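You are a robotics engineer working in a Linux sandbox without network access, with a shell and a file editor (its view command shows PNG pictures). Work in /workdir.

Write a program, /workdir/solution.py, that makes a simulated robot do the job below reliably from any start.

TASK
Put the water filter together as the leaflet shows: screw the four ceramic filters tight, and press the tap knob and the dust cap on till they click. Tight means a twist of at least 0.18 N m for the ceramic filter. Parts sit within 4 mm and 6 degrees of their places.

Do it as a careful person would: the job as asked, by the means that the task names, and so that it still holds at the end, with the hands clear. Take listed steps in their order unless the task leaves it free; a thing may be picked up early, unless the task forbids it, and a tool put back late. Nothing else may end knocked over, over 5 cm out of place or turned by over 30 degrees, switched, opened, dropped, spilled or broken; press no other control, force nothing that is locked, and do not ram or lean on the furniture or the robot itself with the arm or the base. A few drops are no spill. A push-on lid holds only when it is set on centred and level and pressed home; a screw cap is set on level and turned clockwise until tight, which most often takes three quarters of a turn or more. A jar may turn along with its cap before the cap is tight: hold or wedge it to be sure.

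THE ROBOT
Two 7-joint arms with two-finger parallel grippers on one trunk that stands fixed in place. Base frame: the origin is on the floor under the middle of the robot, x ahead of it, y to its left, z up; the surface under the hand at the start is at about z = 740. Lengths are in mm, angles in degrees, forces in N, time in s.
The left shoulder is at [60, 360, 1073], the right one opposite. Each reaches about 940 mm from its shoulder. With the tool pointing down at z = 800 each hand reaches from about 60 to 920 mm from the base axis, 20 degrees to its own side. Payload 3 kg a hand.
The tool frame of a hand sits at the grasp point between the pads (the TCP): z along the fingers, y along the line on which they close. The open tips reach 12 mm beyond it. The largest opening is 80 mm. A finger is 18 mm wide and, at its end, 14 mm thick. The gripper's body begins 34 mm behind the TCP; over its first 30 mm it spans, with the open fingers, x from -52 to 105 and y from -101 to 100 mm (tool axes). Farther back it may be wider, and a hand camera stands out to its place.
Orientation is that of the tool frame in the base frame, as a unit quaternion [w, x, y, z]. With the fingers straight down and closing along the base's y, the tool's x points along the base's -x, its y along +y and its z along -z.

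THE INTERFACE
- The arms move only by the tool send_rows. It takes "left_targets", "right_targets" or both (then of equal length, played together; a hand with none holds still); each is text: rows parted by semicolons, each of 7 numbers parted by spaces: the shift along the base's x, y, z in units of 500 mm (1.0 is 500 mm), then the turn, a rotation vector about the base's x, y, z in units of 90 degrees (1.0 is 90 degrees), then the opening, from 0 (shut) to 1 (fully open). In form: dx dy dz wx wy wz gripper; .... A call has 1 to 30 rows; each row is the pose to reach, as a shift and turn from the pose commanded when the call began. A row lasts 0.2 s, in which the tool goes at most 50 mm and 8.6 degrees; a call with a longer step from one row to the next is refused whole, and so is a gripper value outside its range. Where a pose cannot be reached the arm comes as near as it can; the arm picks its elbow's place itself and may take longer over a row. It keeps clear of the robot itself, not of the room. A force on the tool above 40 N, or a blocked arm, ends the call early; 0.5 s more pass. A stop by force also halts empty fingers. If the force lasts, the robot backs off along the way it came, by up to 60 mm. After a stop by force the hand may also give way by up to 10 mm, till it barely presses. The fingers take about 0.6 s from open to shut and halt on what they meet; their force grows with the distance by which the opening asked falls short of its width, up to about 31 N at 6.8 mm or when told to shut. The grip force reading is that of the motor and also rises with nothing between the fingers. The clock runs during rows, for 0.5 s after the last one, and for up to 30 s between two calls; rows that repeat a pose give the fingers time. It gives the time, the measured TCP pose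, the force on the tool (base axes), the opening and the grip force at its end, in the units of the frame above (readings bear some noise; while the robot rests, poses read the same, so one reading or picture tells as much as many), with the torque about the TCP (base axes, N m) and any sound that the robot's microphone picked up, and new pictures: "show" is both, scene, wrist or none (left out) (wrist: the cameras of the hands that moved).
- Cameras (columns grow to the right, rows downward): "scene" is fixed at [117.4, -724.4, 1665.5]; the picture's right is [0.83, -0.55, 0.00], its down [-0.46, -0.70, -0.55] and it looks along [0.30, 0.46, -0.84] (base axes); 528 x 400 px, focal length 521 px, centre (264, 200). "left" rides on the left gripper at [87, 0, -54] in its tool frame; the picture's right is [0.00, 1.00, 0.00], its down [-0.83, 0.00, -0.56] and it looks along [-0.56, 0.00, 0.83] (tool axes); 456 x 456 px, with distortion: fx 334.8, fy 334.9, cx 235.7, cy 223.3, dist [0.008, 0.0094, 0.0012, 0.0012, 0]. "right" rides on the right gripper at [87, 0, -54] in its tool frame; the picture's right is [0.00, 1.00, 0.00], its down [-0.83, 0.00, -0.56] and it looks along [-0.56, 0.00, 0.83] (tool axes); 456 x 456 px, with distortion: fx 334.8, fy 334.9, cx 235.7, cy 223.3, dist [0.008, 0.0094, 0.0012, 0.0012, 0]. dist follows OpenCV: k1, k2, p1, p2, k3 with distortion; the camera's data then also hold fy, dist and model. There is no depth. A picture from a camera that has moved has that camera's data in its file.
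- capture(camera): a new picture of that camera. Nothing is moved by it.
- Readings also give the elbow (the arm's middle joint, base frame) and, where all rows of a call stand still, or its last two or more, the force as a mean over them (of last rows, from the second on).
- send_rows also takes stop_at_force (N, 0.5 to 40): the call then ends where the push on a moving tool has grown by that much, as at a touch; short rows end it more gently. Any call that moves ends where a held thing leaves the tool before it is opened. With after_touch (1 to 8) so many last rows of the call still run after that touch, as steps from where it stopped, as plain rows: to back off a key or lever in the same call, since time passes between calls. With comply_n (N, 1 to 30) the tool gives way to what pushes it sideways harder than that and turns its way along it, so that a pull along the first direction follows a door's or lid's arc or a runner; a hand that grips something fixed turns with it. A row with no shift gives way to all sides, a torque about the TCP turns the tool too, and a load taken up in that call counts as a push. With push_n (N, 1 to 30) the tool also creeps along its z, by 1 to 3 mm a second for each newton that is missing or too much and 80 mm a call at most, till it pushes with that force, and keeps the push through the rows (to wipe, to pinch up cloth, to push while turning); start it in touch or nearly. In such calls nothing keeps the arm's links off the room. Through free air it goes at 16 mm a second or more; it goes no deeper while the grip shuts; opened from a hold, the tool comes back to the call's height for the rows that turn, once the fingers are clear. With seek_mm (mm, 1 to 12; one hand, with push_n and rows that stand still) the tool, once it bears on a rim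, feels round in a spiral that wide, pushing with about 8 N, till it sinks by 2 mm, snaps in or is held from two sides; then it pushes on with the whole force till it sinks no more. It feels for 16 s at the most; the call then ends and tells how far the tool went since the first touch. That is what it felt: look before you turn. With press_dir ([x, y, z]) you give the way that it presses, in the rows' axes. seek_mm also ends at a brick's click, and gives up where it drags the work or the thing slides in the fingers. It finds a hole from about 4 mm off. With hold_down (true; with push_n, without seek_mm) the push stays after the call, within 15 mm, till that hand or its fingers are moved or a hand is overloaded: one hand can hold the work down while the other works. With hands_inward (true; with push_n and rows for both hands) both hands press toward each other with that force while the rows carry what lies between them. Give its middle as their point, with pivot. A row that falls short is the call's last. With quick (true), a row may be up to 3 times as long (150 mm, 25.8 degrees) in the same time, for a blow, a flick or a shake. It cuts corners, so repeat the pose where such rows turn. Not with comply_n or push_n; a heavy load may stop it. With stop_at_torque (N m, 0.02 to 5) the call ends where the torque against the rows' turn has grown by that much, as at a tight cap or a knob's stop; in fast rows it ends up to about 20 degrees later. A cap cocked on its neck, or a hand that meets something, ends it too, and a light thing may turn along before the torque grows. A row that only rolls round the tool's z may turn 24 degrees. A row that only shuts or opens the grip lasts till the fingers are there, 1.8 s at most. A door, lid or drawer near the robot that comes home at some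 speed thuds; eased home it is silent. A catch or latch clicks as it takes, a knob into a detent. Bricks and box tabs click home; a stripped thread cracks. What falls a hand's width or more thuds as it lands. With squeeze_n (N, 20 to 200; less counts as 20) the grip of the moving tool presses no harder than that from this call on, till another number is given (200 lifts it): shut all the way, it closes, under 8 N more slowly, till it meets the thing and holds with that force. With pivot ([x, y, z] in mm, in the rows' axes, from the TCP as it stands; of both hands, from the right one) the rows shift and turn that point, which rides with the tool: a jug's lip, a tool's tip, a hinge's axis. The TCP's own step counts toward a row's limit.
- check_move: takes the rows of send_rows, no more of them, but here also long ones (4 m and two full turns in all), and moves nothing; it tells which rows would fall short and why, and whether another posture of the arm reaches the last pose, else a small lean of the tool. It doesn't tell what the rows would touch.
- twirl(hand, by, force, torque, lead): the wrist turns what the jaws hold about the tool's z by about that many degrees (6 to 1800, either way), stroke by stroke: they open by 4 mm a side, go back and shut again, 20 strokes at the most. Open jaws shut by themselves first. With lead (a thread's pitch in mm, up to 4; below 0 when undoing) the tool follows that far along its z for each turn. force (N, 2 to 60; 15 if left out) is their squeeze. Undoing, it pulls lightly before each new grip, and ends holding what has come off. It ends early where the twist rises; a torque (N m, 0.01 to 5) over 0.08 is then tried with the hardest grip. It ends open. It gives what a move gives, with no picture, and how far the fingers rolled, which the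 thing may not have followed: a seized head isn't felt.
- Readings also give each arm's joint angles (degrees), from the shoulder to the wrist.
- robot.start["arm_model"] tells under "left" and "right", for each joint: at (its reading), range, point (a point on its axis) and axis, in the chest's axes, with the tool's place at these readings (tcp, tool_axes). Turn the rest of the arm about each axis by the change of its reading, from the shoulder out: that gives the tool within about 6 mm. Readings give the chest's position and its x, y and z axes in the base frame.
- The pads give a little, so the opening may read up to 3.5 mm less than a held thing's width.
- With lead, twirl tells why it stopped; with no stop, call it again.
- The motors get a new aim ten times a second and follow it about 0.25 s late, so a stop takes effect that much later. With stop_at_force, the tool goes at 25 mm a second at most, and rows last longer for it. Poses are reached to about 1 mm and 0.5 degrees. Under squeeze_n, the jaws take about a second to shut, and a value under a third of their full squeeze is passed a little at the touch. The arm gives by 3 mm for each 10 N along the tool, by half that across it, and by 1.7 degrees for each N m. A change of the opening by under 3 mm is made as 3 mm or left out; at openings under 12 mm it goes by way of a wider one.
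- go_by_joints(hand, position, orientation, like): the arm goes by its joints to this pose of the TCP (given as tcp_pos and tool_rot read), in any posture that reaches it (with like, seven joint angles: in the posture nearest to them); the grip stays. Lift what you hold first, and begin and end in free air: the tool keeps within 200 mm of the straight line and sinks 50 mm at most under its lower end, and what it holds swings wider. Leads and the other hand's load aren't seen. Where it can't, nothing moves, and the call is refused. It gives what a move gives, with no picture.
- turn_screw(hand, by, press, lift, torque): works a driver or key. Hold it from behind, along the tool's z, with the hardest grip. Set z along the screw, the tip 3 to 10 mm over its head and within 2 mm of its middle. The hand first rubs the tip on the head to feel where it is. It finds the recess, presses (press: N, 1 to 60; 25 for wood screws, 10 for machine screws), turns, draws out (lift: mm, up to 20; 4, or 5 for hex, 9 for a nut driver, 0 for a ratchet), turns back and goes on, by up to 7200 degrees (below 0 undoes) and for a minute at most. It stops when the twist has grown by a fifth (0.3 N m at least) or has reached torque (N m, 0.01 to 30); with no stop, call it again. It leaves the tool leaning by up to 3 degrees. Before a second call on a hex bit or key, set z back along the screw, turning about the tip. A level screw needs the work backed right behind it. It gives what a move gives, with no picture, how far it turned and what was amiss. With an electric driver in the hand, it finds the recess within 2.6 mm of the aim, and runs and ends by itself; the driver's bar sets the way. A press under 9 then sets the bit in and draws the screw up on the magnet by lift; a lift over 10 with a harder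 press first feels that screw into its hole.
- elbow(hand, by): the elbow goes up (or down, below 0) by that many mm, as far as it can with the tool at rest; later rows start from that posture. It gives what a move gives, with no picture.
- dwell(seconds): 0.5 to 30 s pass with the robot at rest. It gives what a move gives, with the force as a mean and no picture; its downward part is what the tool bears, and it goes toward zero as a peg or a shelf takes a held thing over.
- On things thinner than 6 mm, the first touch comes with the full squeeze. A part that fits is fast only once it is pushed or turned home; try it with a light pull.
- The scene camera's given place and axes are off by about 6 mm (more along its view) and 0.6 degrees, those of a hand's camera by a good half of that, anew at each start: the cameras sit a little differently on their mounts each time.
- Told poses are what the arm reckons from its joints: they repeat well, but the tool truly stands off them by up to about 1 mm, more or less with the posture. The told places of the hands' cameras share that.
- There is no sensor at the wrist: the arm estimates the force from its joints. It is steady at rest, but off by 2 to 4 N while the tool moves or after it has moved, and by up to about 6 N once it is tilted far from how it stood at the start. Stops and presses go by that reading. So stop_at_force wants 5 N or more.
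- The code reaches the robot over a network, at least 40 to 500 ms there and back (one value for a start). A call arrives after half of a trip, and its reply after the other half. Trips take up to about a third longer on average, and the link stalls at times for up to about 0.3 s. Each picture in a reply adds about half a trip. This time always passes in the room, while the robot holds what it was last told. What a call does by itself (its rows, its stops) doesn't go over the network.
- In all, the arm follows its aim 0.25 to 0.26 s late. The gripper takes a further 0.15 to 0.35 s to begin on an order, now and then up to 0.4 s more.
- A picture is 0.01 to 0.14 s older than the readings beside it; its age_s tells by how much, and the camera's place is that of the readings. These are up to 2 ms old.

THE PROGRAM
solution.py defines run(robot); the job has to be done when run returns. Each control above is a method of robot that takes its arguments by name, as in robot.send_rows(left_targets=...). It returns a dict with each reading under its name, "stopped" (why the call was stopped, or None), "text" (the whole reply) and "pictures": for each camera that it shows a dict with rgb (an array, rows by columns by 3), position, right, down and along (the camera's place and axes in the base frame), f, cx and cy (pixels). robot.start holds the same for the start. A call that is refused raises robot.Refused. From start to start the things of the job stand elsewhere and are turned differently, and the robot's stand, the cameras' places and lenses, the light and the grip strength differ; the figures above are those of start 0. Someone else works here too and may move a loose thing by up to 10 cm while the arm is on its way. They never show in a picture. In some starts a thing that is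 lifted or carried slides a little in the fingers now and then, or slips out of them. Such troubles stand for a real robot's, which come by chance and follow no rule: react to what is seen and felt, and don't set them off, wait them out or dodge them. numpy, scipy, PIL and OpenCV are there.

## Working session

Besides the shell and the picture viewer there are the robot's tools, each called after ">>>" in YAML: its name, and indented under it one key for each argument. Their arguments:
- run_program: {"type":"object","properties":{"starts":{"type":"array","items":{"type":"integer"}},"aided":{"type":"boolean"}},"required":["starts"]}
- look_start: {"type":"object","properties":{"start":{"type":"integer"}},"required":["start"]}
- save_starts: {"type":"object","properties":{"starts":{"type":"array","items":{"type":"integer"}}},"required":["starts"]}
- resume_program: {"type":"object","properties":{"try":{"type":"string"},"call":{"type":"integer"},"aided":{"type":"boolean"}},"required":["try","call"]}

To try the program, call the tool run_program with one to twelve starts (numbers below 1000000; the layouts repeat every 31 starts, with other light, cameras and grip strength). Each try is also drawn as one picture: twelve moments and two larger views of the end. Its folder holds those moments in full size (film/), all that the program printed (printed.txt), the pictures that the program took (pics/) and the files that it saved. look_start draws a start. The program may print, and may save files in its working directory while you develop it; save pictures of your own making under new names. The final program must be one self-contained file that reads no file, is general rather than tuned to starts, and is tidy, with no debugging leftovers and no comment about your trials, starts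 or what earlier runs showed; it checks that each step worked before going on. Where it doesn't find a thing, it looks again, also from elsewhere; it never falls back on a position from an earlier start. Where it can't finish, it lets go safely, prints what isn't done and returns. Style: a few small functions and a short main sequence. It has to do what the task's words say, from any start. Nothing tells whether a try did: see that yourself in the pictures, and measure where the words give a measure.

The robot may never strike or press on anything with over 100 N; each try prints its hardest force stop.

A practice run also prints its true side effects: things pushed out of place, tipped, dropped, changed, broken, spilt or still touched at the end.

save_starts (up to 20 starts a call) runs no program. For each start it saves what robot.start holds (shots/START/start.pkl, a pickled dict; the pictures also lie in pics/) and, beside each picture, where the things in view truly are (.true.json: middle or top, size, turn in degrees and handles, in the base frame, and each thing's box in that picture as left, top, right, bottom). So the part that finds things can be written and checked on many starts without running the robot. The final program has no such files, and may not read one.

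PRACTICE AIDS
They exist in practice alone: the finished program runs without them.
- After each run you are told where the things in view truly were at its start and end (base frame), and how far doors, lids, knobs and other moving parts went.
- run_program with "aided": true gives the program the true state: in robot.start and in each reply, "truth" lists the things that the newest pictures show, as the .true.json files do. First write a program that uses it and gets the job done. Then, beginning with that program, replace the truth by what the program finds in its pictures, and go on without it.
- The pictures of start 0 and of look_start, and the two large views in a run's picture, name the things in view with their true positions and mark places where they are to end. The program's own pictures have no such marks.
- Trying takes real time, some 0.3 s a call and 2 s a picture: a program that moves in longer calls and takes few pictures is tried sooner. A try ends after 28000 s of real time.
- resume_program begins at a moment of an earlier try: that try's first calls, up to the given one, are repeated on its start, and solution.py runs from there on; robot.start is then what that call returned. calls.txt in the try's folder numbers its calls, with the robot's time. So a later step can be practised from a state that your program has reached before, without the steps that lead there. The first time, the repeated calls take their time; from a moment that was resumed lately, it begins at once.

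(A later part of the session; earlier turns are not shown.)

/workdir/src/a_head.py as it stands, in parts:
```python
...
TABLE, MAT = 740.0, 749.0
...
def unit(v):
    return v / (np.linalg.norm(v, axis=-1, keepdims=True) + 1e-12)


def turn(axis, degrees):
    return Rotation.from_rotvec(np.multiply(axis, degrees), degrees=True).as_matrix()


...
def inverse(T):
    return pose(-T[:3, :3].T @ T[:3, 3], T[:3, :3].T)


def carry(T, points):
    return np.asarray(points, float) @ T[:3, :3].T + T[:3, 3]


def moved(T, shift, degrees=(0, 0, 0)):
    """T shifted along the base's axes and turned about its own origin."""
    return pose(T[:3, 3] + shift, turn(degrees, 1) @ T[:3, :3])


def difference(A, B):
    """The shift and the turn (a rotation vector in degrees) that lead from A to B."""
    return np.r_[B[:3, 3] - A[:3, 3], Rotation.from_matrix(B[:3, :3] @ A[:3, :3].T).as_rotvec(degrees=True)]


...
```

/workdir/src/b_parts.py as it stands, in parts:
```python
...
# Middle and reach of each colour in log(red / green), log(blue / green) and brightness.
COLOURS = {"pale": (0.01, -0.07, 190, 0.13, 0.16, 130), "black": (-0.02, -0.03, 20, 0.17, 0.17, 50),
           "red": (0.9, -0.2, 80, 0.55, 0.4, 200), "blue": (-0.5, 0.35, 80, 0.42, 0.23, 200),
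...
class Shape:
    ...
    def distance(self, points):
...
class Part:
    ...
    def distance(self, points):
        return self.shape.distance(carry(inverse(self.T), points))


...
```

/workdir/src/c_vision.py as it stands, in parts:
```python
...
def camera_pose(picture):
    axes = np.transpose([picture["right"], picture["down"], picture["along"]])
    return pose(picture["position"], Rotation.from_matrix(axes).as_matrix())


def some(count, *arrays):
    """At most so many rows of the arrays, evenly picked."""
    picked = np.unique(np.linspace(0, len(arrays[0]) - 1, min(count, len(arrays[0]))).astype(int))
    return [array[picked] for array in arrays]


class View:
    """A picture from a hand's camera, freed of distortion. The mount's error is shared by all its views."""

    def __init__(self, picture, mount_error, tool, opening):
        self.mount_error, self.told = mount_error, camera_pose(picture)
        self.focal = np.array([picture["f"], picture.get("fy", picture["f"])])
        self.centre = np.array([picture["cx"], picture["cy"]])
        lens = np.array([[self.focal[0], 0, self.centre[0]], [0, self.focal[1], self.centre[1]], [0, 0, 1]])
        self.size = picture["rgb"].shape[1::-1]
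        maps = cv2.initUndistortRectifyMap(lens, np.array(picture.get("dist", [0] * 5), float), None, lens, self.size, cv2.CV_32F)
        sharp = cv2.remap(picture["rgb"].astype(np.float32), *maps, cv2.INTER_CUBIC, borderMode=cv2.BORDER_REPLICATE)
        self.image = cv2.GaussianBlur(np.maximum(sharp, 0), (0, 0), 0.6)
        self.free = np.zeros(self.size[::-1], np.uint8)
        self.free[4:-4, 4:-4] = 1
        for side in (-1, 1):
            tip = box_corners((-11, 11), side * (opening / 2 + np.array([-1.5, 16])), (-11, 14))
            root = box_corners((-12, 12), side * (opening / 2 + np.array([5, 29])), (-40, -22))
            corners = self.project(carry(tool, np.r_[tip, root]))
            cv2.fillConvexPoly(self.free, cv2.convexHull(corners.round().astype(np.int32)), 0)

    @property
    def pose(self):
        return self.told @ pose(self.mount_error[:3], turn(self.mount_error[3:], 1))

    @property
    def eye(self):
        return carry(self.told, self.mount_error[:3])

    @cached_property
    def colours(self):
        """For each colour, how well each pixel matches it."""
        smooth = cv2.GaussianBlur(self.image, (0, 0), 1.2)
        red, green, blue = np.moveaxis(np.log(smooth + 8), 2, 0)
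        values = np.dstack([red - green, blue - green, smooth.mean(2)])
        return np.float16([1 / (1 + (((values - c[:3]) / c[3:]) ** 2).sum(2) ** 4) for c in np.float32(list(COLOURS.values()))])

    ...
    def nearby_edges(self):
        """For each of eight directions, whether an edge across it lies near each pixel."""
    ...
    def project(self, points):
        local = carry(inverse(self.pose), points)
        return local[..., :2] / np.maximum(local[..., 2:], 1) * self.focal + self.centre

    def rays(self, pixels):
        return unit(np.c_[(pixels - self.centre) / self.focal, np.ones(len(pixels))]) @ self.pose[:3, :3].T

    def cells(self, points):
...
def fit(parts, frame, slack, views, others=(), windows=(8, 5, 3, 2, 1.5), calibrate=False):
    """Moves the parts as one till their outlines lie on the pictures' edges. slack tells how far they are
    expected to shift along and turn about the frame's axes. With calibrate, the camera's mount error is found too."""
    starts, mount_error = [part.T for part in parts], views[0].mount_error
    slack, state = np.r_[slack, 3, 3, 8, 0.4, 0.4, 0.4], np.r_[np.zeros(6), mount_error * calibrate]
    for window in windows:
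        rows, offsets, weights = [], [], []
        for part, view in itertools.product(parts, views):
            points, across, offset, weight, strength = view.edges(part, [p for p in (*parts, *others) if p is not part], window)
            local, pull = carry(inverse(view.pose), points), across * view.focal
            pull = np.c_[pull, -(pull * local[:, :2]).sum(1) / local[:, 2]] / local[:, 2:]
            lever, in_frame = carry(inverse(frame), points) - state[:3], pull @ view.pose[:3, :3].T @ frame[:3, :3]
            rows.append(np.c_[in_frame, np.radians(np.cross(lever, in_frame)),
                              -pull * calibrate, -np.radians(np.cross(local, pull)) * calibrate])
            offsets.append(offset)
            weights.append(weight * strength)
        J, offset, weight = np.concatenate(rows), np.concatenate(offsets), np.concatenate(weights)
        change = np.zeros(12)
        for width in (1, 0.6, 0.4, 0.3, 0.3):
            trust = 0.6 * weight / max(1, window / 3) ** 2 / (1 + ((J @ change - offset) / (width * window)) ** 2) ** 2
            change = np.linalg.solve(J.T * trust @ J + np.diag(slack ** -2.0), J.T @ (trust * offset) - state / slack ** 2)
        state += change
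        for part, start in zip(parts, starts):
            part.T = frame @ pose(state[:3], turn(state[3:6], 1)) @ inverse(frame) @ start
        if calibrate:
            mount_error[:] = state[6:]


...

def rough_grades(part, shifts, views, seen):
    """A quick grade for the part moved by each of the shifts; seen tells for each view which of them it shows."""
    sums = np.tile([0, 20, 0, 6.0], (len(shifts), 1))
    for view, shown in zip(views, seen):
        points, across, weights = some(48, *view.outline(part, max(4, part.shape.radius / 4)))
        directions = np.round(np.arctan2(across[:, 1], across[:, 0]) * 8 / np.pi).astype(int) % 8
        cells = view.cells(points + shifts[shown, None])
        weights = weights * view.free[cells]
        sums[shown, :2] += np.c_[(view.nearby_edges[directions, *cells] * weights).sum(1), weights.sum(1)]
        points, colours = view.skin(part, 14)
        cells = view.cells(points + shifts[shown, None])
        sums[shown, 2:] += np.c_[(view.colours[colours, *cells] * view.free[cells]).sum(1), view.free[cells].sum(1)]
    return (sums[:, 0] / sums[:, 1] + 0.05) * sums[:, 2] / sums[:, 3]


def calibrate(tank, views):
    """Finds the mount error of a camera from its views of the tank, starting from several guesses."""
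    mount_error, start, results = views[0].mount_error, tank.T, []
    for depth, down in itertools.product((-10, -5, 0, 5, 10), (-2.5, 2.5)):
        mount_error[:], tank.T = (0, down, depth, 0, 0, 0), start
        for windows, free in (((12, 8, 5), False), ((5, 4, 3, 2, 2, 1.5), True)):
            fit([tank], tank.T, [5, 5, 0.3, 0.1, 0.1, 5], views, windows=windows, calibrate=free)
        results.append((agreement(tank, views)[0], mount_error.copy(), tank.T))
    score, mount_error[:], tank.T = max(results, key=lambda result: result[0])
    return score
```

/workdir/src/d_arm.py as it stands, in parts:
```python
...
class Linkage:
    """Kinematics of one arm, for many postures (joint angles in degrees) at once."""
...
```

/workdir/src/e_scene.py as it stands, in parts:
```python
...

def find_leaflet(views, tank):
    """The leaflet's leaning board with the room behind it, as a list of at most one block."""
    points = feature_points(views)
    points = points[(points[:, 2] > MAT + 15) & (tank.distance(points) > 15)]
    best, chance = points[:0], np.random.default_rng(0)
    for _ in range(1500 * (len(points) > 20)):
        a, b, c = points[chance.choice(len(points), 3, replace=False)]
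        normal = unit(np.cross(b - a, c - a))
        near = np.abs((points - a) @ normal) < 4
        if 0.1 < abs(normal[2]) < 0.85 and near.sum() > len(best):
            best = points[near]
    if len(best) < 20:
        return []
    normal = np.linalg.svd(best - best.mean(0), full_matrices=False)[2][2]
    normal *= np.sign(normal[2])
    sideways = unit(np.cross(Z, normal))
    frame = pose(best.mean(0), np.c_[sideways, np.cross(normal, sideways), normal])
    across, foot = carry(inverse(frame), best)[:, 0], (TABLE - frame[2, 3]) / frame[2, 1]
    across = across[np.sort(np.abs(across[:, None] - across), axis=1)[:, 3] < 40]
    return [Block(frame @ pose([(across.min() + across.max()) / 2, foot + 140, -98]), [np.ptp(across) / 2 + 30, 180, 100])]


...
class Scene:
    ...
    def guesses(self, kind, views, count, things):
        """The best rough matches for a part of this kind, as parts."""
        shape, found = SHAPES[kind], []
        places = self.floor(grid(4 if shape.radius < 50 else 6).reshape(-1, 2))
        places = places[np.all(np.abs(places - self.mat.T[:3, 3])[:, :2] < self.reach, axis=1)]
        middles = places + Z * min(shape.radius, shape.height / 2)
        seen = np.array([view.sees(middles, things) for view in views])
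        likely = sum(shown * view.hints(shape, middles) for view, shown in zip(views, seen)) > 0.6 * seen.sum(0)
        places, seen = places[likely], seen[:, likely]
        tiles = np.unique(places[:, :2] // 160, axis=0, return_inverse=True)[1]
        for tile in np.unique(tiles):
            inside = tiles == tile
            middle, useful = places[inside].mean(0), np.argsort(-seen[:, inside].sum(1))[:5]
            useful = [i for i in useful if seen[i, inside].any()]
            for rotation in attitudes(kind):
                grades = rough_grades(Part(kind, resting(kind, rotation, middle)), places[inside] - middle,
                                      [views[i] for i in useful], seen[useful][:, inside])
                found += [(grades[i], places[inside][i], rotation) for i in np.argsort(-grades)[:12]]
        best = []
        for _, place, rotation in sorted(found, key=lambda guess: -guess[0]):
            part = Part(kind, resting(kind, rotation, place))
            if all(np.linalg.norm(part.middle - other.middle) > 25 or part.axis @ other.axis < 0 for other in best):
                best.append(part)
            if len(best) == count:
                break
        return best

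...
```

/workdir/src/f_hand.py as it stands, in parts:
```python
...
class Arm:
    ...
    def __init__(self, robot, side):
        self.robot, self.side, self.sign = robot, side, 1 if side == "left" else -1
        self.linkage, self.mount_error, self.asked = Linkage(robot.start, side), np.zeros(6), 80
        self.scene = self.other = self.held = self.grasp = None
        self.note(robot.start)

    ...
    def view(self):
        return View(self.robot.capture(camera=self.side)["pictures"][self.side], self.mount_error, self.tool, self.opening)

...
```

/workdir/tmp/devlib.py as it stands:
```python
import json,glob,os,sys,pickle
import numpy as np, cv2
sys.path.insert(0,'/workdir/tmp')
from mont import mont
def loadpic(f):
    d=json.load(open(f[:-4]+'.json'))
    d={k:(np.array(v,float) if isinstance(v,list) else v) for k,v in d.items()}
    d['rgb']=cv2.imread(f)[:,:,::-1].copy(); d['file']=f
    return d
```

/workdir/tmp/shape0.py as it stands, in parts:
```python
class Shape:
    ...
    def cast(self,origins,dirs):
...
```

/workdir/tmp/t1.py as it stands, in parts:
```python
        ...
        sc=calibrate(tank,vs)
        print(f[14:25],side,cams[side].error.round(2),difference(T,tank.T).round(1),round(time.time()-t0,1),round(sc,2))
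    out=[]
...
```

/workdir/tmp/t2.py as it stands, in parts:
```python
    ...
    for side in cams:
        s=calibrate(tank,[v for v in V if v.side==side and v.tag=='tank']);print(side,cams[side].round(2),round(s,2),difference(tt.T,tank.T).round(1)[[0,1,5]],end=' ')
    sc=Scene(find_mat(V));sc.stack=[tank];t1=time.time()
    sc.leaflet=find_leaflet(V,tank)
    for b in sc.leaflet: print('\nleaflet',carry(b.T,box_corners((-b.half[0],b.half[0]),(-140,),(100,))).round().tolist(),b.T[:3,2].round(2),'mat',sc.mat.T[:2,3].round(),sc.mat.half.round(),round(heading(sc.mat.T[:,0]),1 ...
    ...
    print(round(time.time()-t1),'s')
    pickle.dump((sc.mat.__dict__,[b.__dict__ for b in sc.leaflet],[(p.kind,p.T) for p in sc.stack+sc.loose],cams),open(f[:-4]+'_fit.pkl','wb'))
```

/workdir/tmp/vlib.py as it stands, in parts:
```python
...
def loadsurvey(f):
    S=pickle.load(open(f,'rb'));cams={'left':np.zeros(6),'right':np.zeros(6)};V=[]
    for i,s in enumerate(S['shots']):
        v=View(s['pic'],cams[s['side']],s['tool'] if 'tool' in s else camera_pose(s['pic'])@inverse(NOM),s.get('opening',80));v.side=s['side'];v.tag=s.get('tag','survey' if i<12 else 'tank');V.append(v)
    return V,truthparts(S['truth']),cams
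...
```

```bash
cd /workdir; python3 - <<'EOF'
s=open('src/c_vision.py').read()
s=s.replace('''class View:
    """A picture from a hand's camera, freed of distortion. The mount's error is shared by all its views."""

    def __init__(self, picture, mount_error, tool, opening):
        self.mount_error, self.told = mount_error, camera_pose(picture)
''','''class Camera:
    """A hand's camera: the error of its mount, and the gains that give the bright table its usual colour."""

    def __init__(self, picture):
        pixels = picture["rgb"].reshape(-1, 3).astype(float)
        bright = pixels[pixels.sum(1) >= np.percentile(pixels.sum(1), 75)]
        self.error, self.gains = np.zeros(6), np.float32([167, 165, 152] / np.median(bright, axis=0))


class View:
    """A picture from a hand's camera, freed of distortion and colour cast."""

    def __init__(self, picture, camera, tool, opening):
        self.mount_error, self.told = camera.error, camera_pose(picture)
''').replace('''cv2.remap(picture["rgb"].astype(np.float32), *maps''','''cv2.remap(picture["rgb"] * camera.gains, *maps''')
open('src/c_vision.py','w').write(s)
s=open('src/f_hand.py').read()
s=s.replace('''self.linkage, self.mount_error, self.asked = Linkage(robot.start, side), np.zeros(6), 80''','''self.linkage, self.camera, self.asked = Linkage(robot.start, side), Camera(robot.start["pictures"][side]), 80''').replace("[self.side], self.mount_error,","[self.side], self.camera,")
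open('src/f_hand.py','w').write(s)
s=open('src/b_parts.py').read()
s=s.replace('"pale": (0.01, -0.07, 190, 0.13, 0.16, 130)','"pale": (0.01, -0.07, 200, 0.13, 0.16, 155)')
open('src/b_parts.py','w').write(s)
s=open('tmp/vlib.py').read()
s=s.replace("cams={'left':np.zeros(6),'right':np.zeros(6)}","cams={h:Camera(dict(rgb=cv2.imread(f[:-10]+f'pics/000_{h}.png')[:,:,::-1])) for h in('left','right')}")
open('tmp/vlib.py','w').write(s)
s=open('tmp/t2.py').read()
s=s.replace("cams[side].round(2)","cams[side].error.round(2)").replace(",cams),open",",{h:c.error for h,c in cams.items()}),open")
open('tmp/t2.py','w').write(s)
EOF
cd tmp; export OMP_NUM_THREADS=1 OPENBLAS_NUM_THREADS=1; python3 t2.py 009_start39 & python3 -m cProfile -o prof t2.py 009_start31; wait; python3 -c "
import pstats;pstats.Stats('prof').sort_stats('tottime').print_stats(14)" | tail -20 | cut -c1-150
```

```text
009_start39 mat [425.  18.] [464. 181.   9.] 89.7 tank [(0.38, 5, 3), (0.15, 21, 46), (0.15, 476, 90), (0.11, 37, 109), (0.09, 28, 51)] [0.36 0.78] 18
009_start31 mat [429.  21.] [460. 181.   9.] 90.0 tank [(0.52, 6, 0), (0.1, 28, 47), (0.1, 296, 145), (0.09, 22, 128), (0.08, 522, 89)] [0.49 0.82] 20
left [-3.34 -0.63  0.86 -0.17  0.39  0.05] 0.67 [-0.6  0.5 -0.2] right [ 1.82 -0.78 -4.5  -0.1   0.17 -0.22] 0.7 [ 0.7  1.1 -0.1] 
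leaflet [[657.0, -85.0, 741.0], [655.0, -478.0, 741.0]] [-0.88  0.    0.48] mat [430.  20.] [458. 180.   9.] 90.0
plate 1/1 0.50(3,3) next 0.27; lid 1/1 0.81(0,1) next 0.31; clear 1/1 0.50(1,0) next 0.06; filter 4/4 0.71(2,90) 0.65(1,89) 0.63(2,90) 0.63(1,90) next 0.28; black 1/1 0.58(1,0) next 0.25; beige 1/1 0.66(2,1) next 0.20; cap 1/1 0.73(2,0) next 0.30; cup 1/1 0.60(1,1) next 0.21; plug 1/1 0.58(1,1) next 0.01; knob 1/1 0.53(1,90) next 0.33; washer 4/4 0.85(2,1) 0.81(1,0) 0.74(1,3) 0.72(1,0) next 0.02; 82 s
   Ordered by: internal time
   List reduced from 2417 to 14 due to restriction <14>

   ncalls  tottime  percall  cumtime  percall filename:lineno(function)
    64273   15.078    0.000   24.201    0.000 /workdir/src/b_parts.py:81(hides)
     3249   13.437    0.004   63.208    0.019 /workdir/src/c_vision.py:182(rough_grades)
   463781    8.645    0.000    8.645    0.000 {method 'reduce' of 'numpy.ufunc' objects}
    74106    8.110    0.000   17.515    0.000 /workdir/src/c_vision.py:80(project)
   330425    7.521    0.000    7.657    0.000 /workdir/src/a_head.py:38(carry)
    12416    2.918    0.000    2.918    0.000 {remap}
    17674    2.589    0.000   15.079    0.001 /workdir/src/b_parts.py:63(outline)
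     4136    2.467    0.001   22.151    0.005 /workdir/src/c_vision.py:115(edges)
    96743    2.163    0.000    2.163    0.000 /workdir/src/a_head.py:24(turn)
       12    2.049    0.171   80.462    6.705 /workdir/src/e_scene.py:103(guesses)
```

```bash
cd /workdir; python3 - <<'EOF'
s=open('src/c_vision.py').read()
i=s.index('def rough_grades');j=s.index('def calibrate')
s=s[:i]+'''def rough_grades(part, shifts, views, seen):
    """A quick grade for the part moved by each of the shifts; seen tells for each view which of them it shows."""
    edge, outline, match, skin = np.zeros((4, len(shifts)))
    for view, shown in zip(views, seen):
        shown = shown & (edge * match >= 0.13 * outline * skin - 8)
        if not shown.any():
            continue
        points, across, weights = some(48, *view.outline(part, max(5, part.shape.radius / 4)))
        directions = np.round(np.arctan2(across[:, 1], across[:, 0]) * 8 / np.pi).astype(int) % 8
        cells = view.cells(points + shifts[shown, None])
        weights = weights * view.free[cells]
        edge[shown] += (view.nearby_edges[directions, *cells] * weights).sum(1)
        outline[shown] += weights.sum(1)
        points, colours = view.skin(part, 14)
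        cells = view.cells(points + shifts[shown, None])
        match[shown] += (view.colours[colours, *cells] * view.free[cells]).sum(1)
        skin[shown] += view.free[cells].sum(1)
    return edge / (outline + 20) * match / (skin + 6)


'''+s[j:]
s=s.replace('''        local = carry(inverse(self.pose), points)
        return local[..., :2] / np.maximum(local[..., 2:], 1) * self.focal + self.centre
''','''        local = (points - self.eye) @ self.axes
        return local[..., :2] / np.maximum(local[..., 2:], 1) * self.focal + self.centre
''').replace('''    @property
    def pose(self):
        return self.told @ pose(self.mount_error[:3], turn(self.mount_error[3:], 1))

    @property
    def eye(self):
        return carry(self.told, self.mount_error[:3])
''','''    @property
    def axes(self):
        return self.told[:3, :3] @ self.camera.mount[:3, :3]

    @property
    def eye(self):
        return carry(self.told, self.camera.mount[:3, 3])
''').replace("@ self.pose[:3, :3].T\n","@ self.axes.T\n").replace("self.mount_error, self.told = camera.error, camera_pose(picture)","self.camera, self.told = camera, camera_pose(picture)")
s=s.replace("self.error, self.gains = np.zeros(6), np.float32","self.mount, self.gains = pose(), np.float32")
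s=s.replace("starts, mount_error = [part.T for part in parts], views[0].mount_error","starts, camera = [part.T for part in parts], views[0].camera")
s=s.replace("np.r_[np.zeros(6), mount_error * calibrate]","np.r_[np.zeros(6), difference(pose(), camera.mount) * calibrate]")
s=s.replace("local, pull = carry(inverse(view.pose), points), across","local, pull = (points - view.eye) @ view.axes, across").replace("pull @ view.pose[:3, :3].T @","pull @ view.axes.T @")
s=s.replace("mount_error[:] = state[6:]","camera.mount = moved(pose(), state[6:9], state[9:])")
s=s.replace("mount_error, start, results = views[0].mount_error, tank.T, []","camera, start, results = views[0].camera, tank.T, []").replace("mount_error[:], tank.T = (0, down, depth, 0, 0, 0), start","camera.mount, tank.T = pose([0, down, depth]), start").replace("mount_error.copy(), tank.T","camera.mount, tank.T").replace("score, mount_error[:], tank.T","score, camera.mount, tank.T")
open('src/c_vision.py','w').write(s)
s=open('tmp/t2.py').read()
s=s.replace("cams[side].error.round(2)","difference(pose(),cams[side].mount).round(2)").replace("c.error","c.mount")
open('tmp/t2.py','w').write(s)
s=open('src/e_scene.py').read()
s=s.replace("np.argsort(-seen[:, inside].sum(1))[:5]","np.argsort(-seen[:, inside].sum(1) - 2 * np.float32([unit(view.eye - places[inside].mean(0))[2] for view in views]))[:4]")
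s=s.replace("for i in np.argsort(-grades)[:12]]","for i in np.argsort(-grades)[:12] if grades[i] > 0.07]")
s=s.replace("points = points[(points[:, 2] > MAT + 15) & (tank.distance(points) > 15)]","points = points[(points[:, 2] > MAT + 10) & (mat.distance(points * [1, 1, 0] + TABLE * Z) > 10)]").replace("def find_leaflet(views, tank)","def find_leaflet(views, mat)").replace("if 0.1 < abs(normal[2]) < 0.85 and","if 0.2 < abs(normal[2]) < 0.75 and")
s=s.replace("    if len(best) < 20:\n        return []","    print(len(points),len(best))\n    if len(best) < 20:\n        return []")
open('src/e_scene.py','w').write(s)
EOF
sed -i 's/find_leaflet(V,tank)/find_leaflet(V,sc.mat)/' tmp/t2.py
cd tmp; export OMP_NUM_THREADS=1 OPENBLAS_NUM_THREADS=1; (python3 t2.py '009_start3[147]' > o1.txt 2>&1 &  python3 t2.py '009_start[46]?' >o2.txt 2>&1; python3 t2.py '009_start39' >>o2.txt 2>&1; wait); cat o1.txt o2.txt | grep -v '^left'
```

```text
009_start31 mat [429.  21.] [460. 181.   9.] 90.0 tank [(0.52, 6, 0), (0.11, 50, 106), (0.1, 28, 47), (0.09, 22, 128), (0.08, 522, 89)] [0.49 0.82] 10

leaflet [[657.0, -85.0, 741.0], [656.0, -443.0, 741.0]] [-0.88  0.    0.48] mat [430.  20.] [458. 180.   9.] 90.0
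plate 1/1 0.63(1,0) next 0.27; lid 1/1 0.81(0,1) next 0.40; clear 1/1 0.50(1,0) next 0.00; filter 4/4 0.71(2,90) 0.65(1,89) 0.63(2,90) 0.63(1,90) next 0.32; black 1/1 0.58(1,0) next 0.25; beige 1/1 0.66(2,1) next 0.20; cap 1/1 0.73(2,0) next 0.30; cup 1/1 0.60(1,1) next 0.21; plug 1/1 0.58(1,1) next 0.00; knob 1/1 0.53(1,90) next 0.34; washer 4/4 0.85(2,1) 0.81(1,0) 0.74(1,3) 0.72(1,0) next 0.00; 49 s
009_start34 mat [526.  20.] [183. 460.   9.] 0.4 tank [(0.51, 6, 1), (0.15, 23, 40), (0.14, 366, 139), (0.13, 327, 8), (0.13, 22, 59)] [0.48 0.79] 9

leaflet [[739.0, -71.0, 741.0], [735.0, -480.0, 741.0]] [-0.87  0.01  0.5 ] mat [530.  19.] [458. 179.   9.] 90.0
plate 1/1 0.38(5,6) next 0.25; lid 1/1 0.85(1,0) next 0.40; clear 1/1 0.65(1,0) next 0.12; filter 4/4 0.72(1,90) 0.70(1,91) 0.69(1,90) 0.68(81,89) next 0.36; black 1/1 0.59(2,0) next 0.36; beige 1/1 0.68(1,1) next 0.23; cap 1/1 0.68(999,1) next 0.36; cup 1/1 0.73(1,0) next 0.29; plug 1/1 0.78(1,1) next 0.00; knob 1/1 0.62(1,90) next 0.48; washer 4/4 0.86(1,1) 0.80(2,38) 0.79(1,0) 0.75(2,2) next 0.00; 53 s
009_start37 mat [429.  72.] [460. 181.   9.] 90.0 tank [(0.42, 2, 1), (0.18, 25, 159), (0.15, 32, 59), (0.15, 348, 81), (0.14, 469, 100)] [0.39 0.79] 9

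leaflet [[694.0, -5.0, 741.0], [641.0, -424.0, 741.0]] [-0.86  0.11  0.51] mat [429.  69.] [460. 178.   9.] 90.0
plate 1/1 0.67(1,0) next 0.22; lid 1/1 0.66(2,0) next 0.29; clear 1/1 0.63(1,6) next 0.15; filter 4/4 0.70(0,89) 0.66(1,89) 0.64(1,90) 0.62(78,90) next 0.38; black 1/1 0.64(1,0) next 0.38; beige 1/1 0.55(1,89) next 0.53; cap 1/1 0.77(999,1) next 0.35; cup 1/1 0.77(1,0) next 0.29; plug 1/1 0.62(1,0) next 0.00; knob 1/1 0.71(2,90) next 0.38; washer 4/4 0.84(1,0) 0.77(1,5) 0.75(1,0) 0.74(1,0) next 0.01; 43 s
009_start40 mat [474.  77.] [181. 461.   9.] 1.0 tank [(0.51, 2, 1), (0.18, 351, 59), (0.13, 23, 123), (0.12, 345, 21), (0.1, 25, 56)] [0.51 0.85] 9

leaflet [[676.0, -37.0, 741.0], [715.0, -478.0, 741.0]] [-0.86 -0.08  0.5 ] mat [476.  74.] [180. 461.   9.] 0.6
plate 1/1 0.71(2,1) next 0.21; lid 1/1 0.85(1,0) next 0.30; clear 1/1 0.63(1,6) next 0.00; filter 4/4 0.78(2,90) 0.77(2,90) 0.75(3,90) 0.75(2,90) next 0.33; black 1/1 0.72(1,1) next 0.38; beige 1/1 0.60(1,1) next 0.22; cap 1/1 0.81(999,1) next 0.28; cup 1/1 0.73(1,0) next 0.26; plug 1/1 0.75(1,90) next 0.00; knob 1/1 0.69(2,91) next 0.28; washer 4/4 0.86(2,0) 0.84(2,0) 0.82(1,4) 0.81(2,0) next 0.00; 45 s
009_start61 mat [622.  57.] [180. 460.   9.] 0.3 tank [(0.43, 5, 0), (0.09, 347, 136), (0.09, 446, 97), (0.08, 80, 99), (0.06, 23, 118)] [0.4  0.81] 10

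leaflet [[893.0, -40.0, 741.0], [825.0, -483.0, 741.0]] [-0.85  0.13  0.51] mat [627.  59.] [180. 460.   9.] 0.6
plate 1/1 0.73(1,0) next 0.24; lid 1/1 0.79(1,0) next 0.35; clear 1/1 0.61(1,0) next 0.00; filter 4/4 0.63(1,90) 0.63(2,90) 0.56(181,91) 0.46(1,91) next 0.29; black 1/1 0.50(1,0) next 0.23; beige 1/1 0.53(2,2) next 0.14; cap 1/1 0.67(999,3) next 0.28; cup 1/1 0.75(0,0) next 0.36; plug 1/1 0.62(0,1) next 0.00; knob 1/1 0.65(2,91) next 0.38; washer 4/4 0.76(1,1) 0.72(1,1) 0.72(1,0) 0.71(1,0) next 0.00; 48 s
009_start39 mat [425.  18.] [464. 181.   9.] 89.7 tank [(0.38, 5, 3), (0.24, 360, 145), (0.15, 21, 46), (0.11, 37, 109), (0.09, 28, 51)] [0.36 0.78] 10
```

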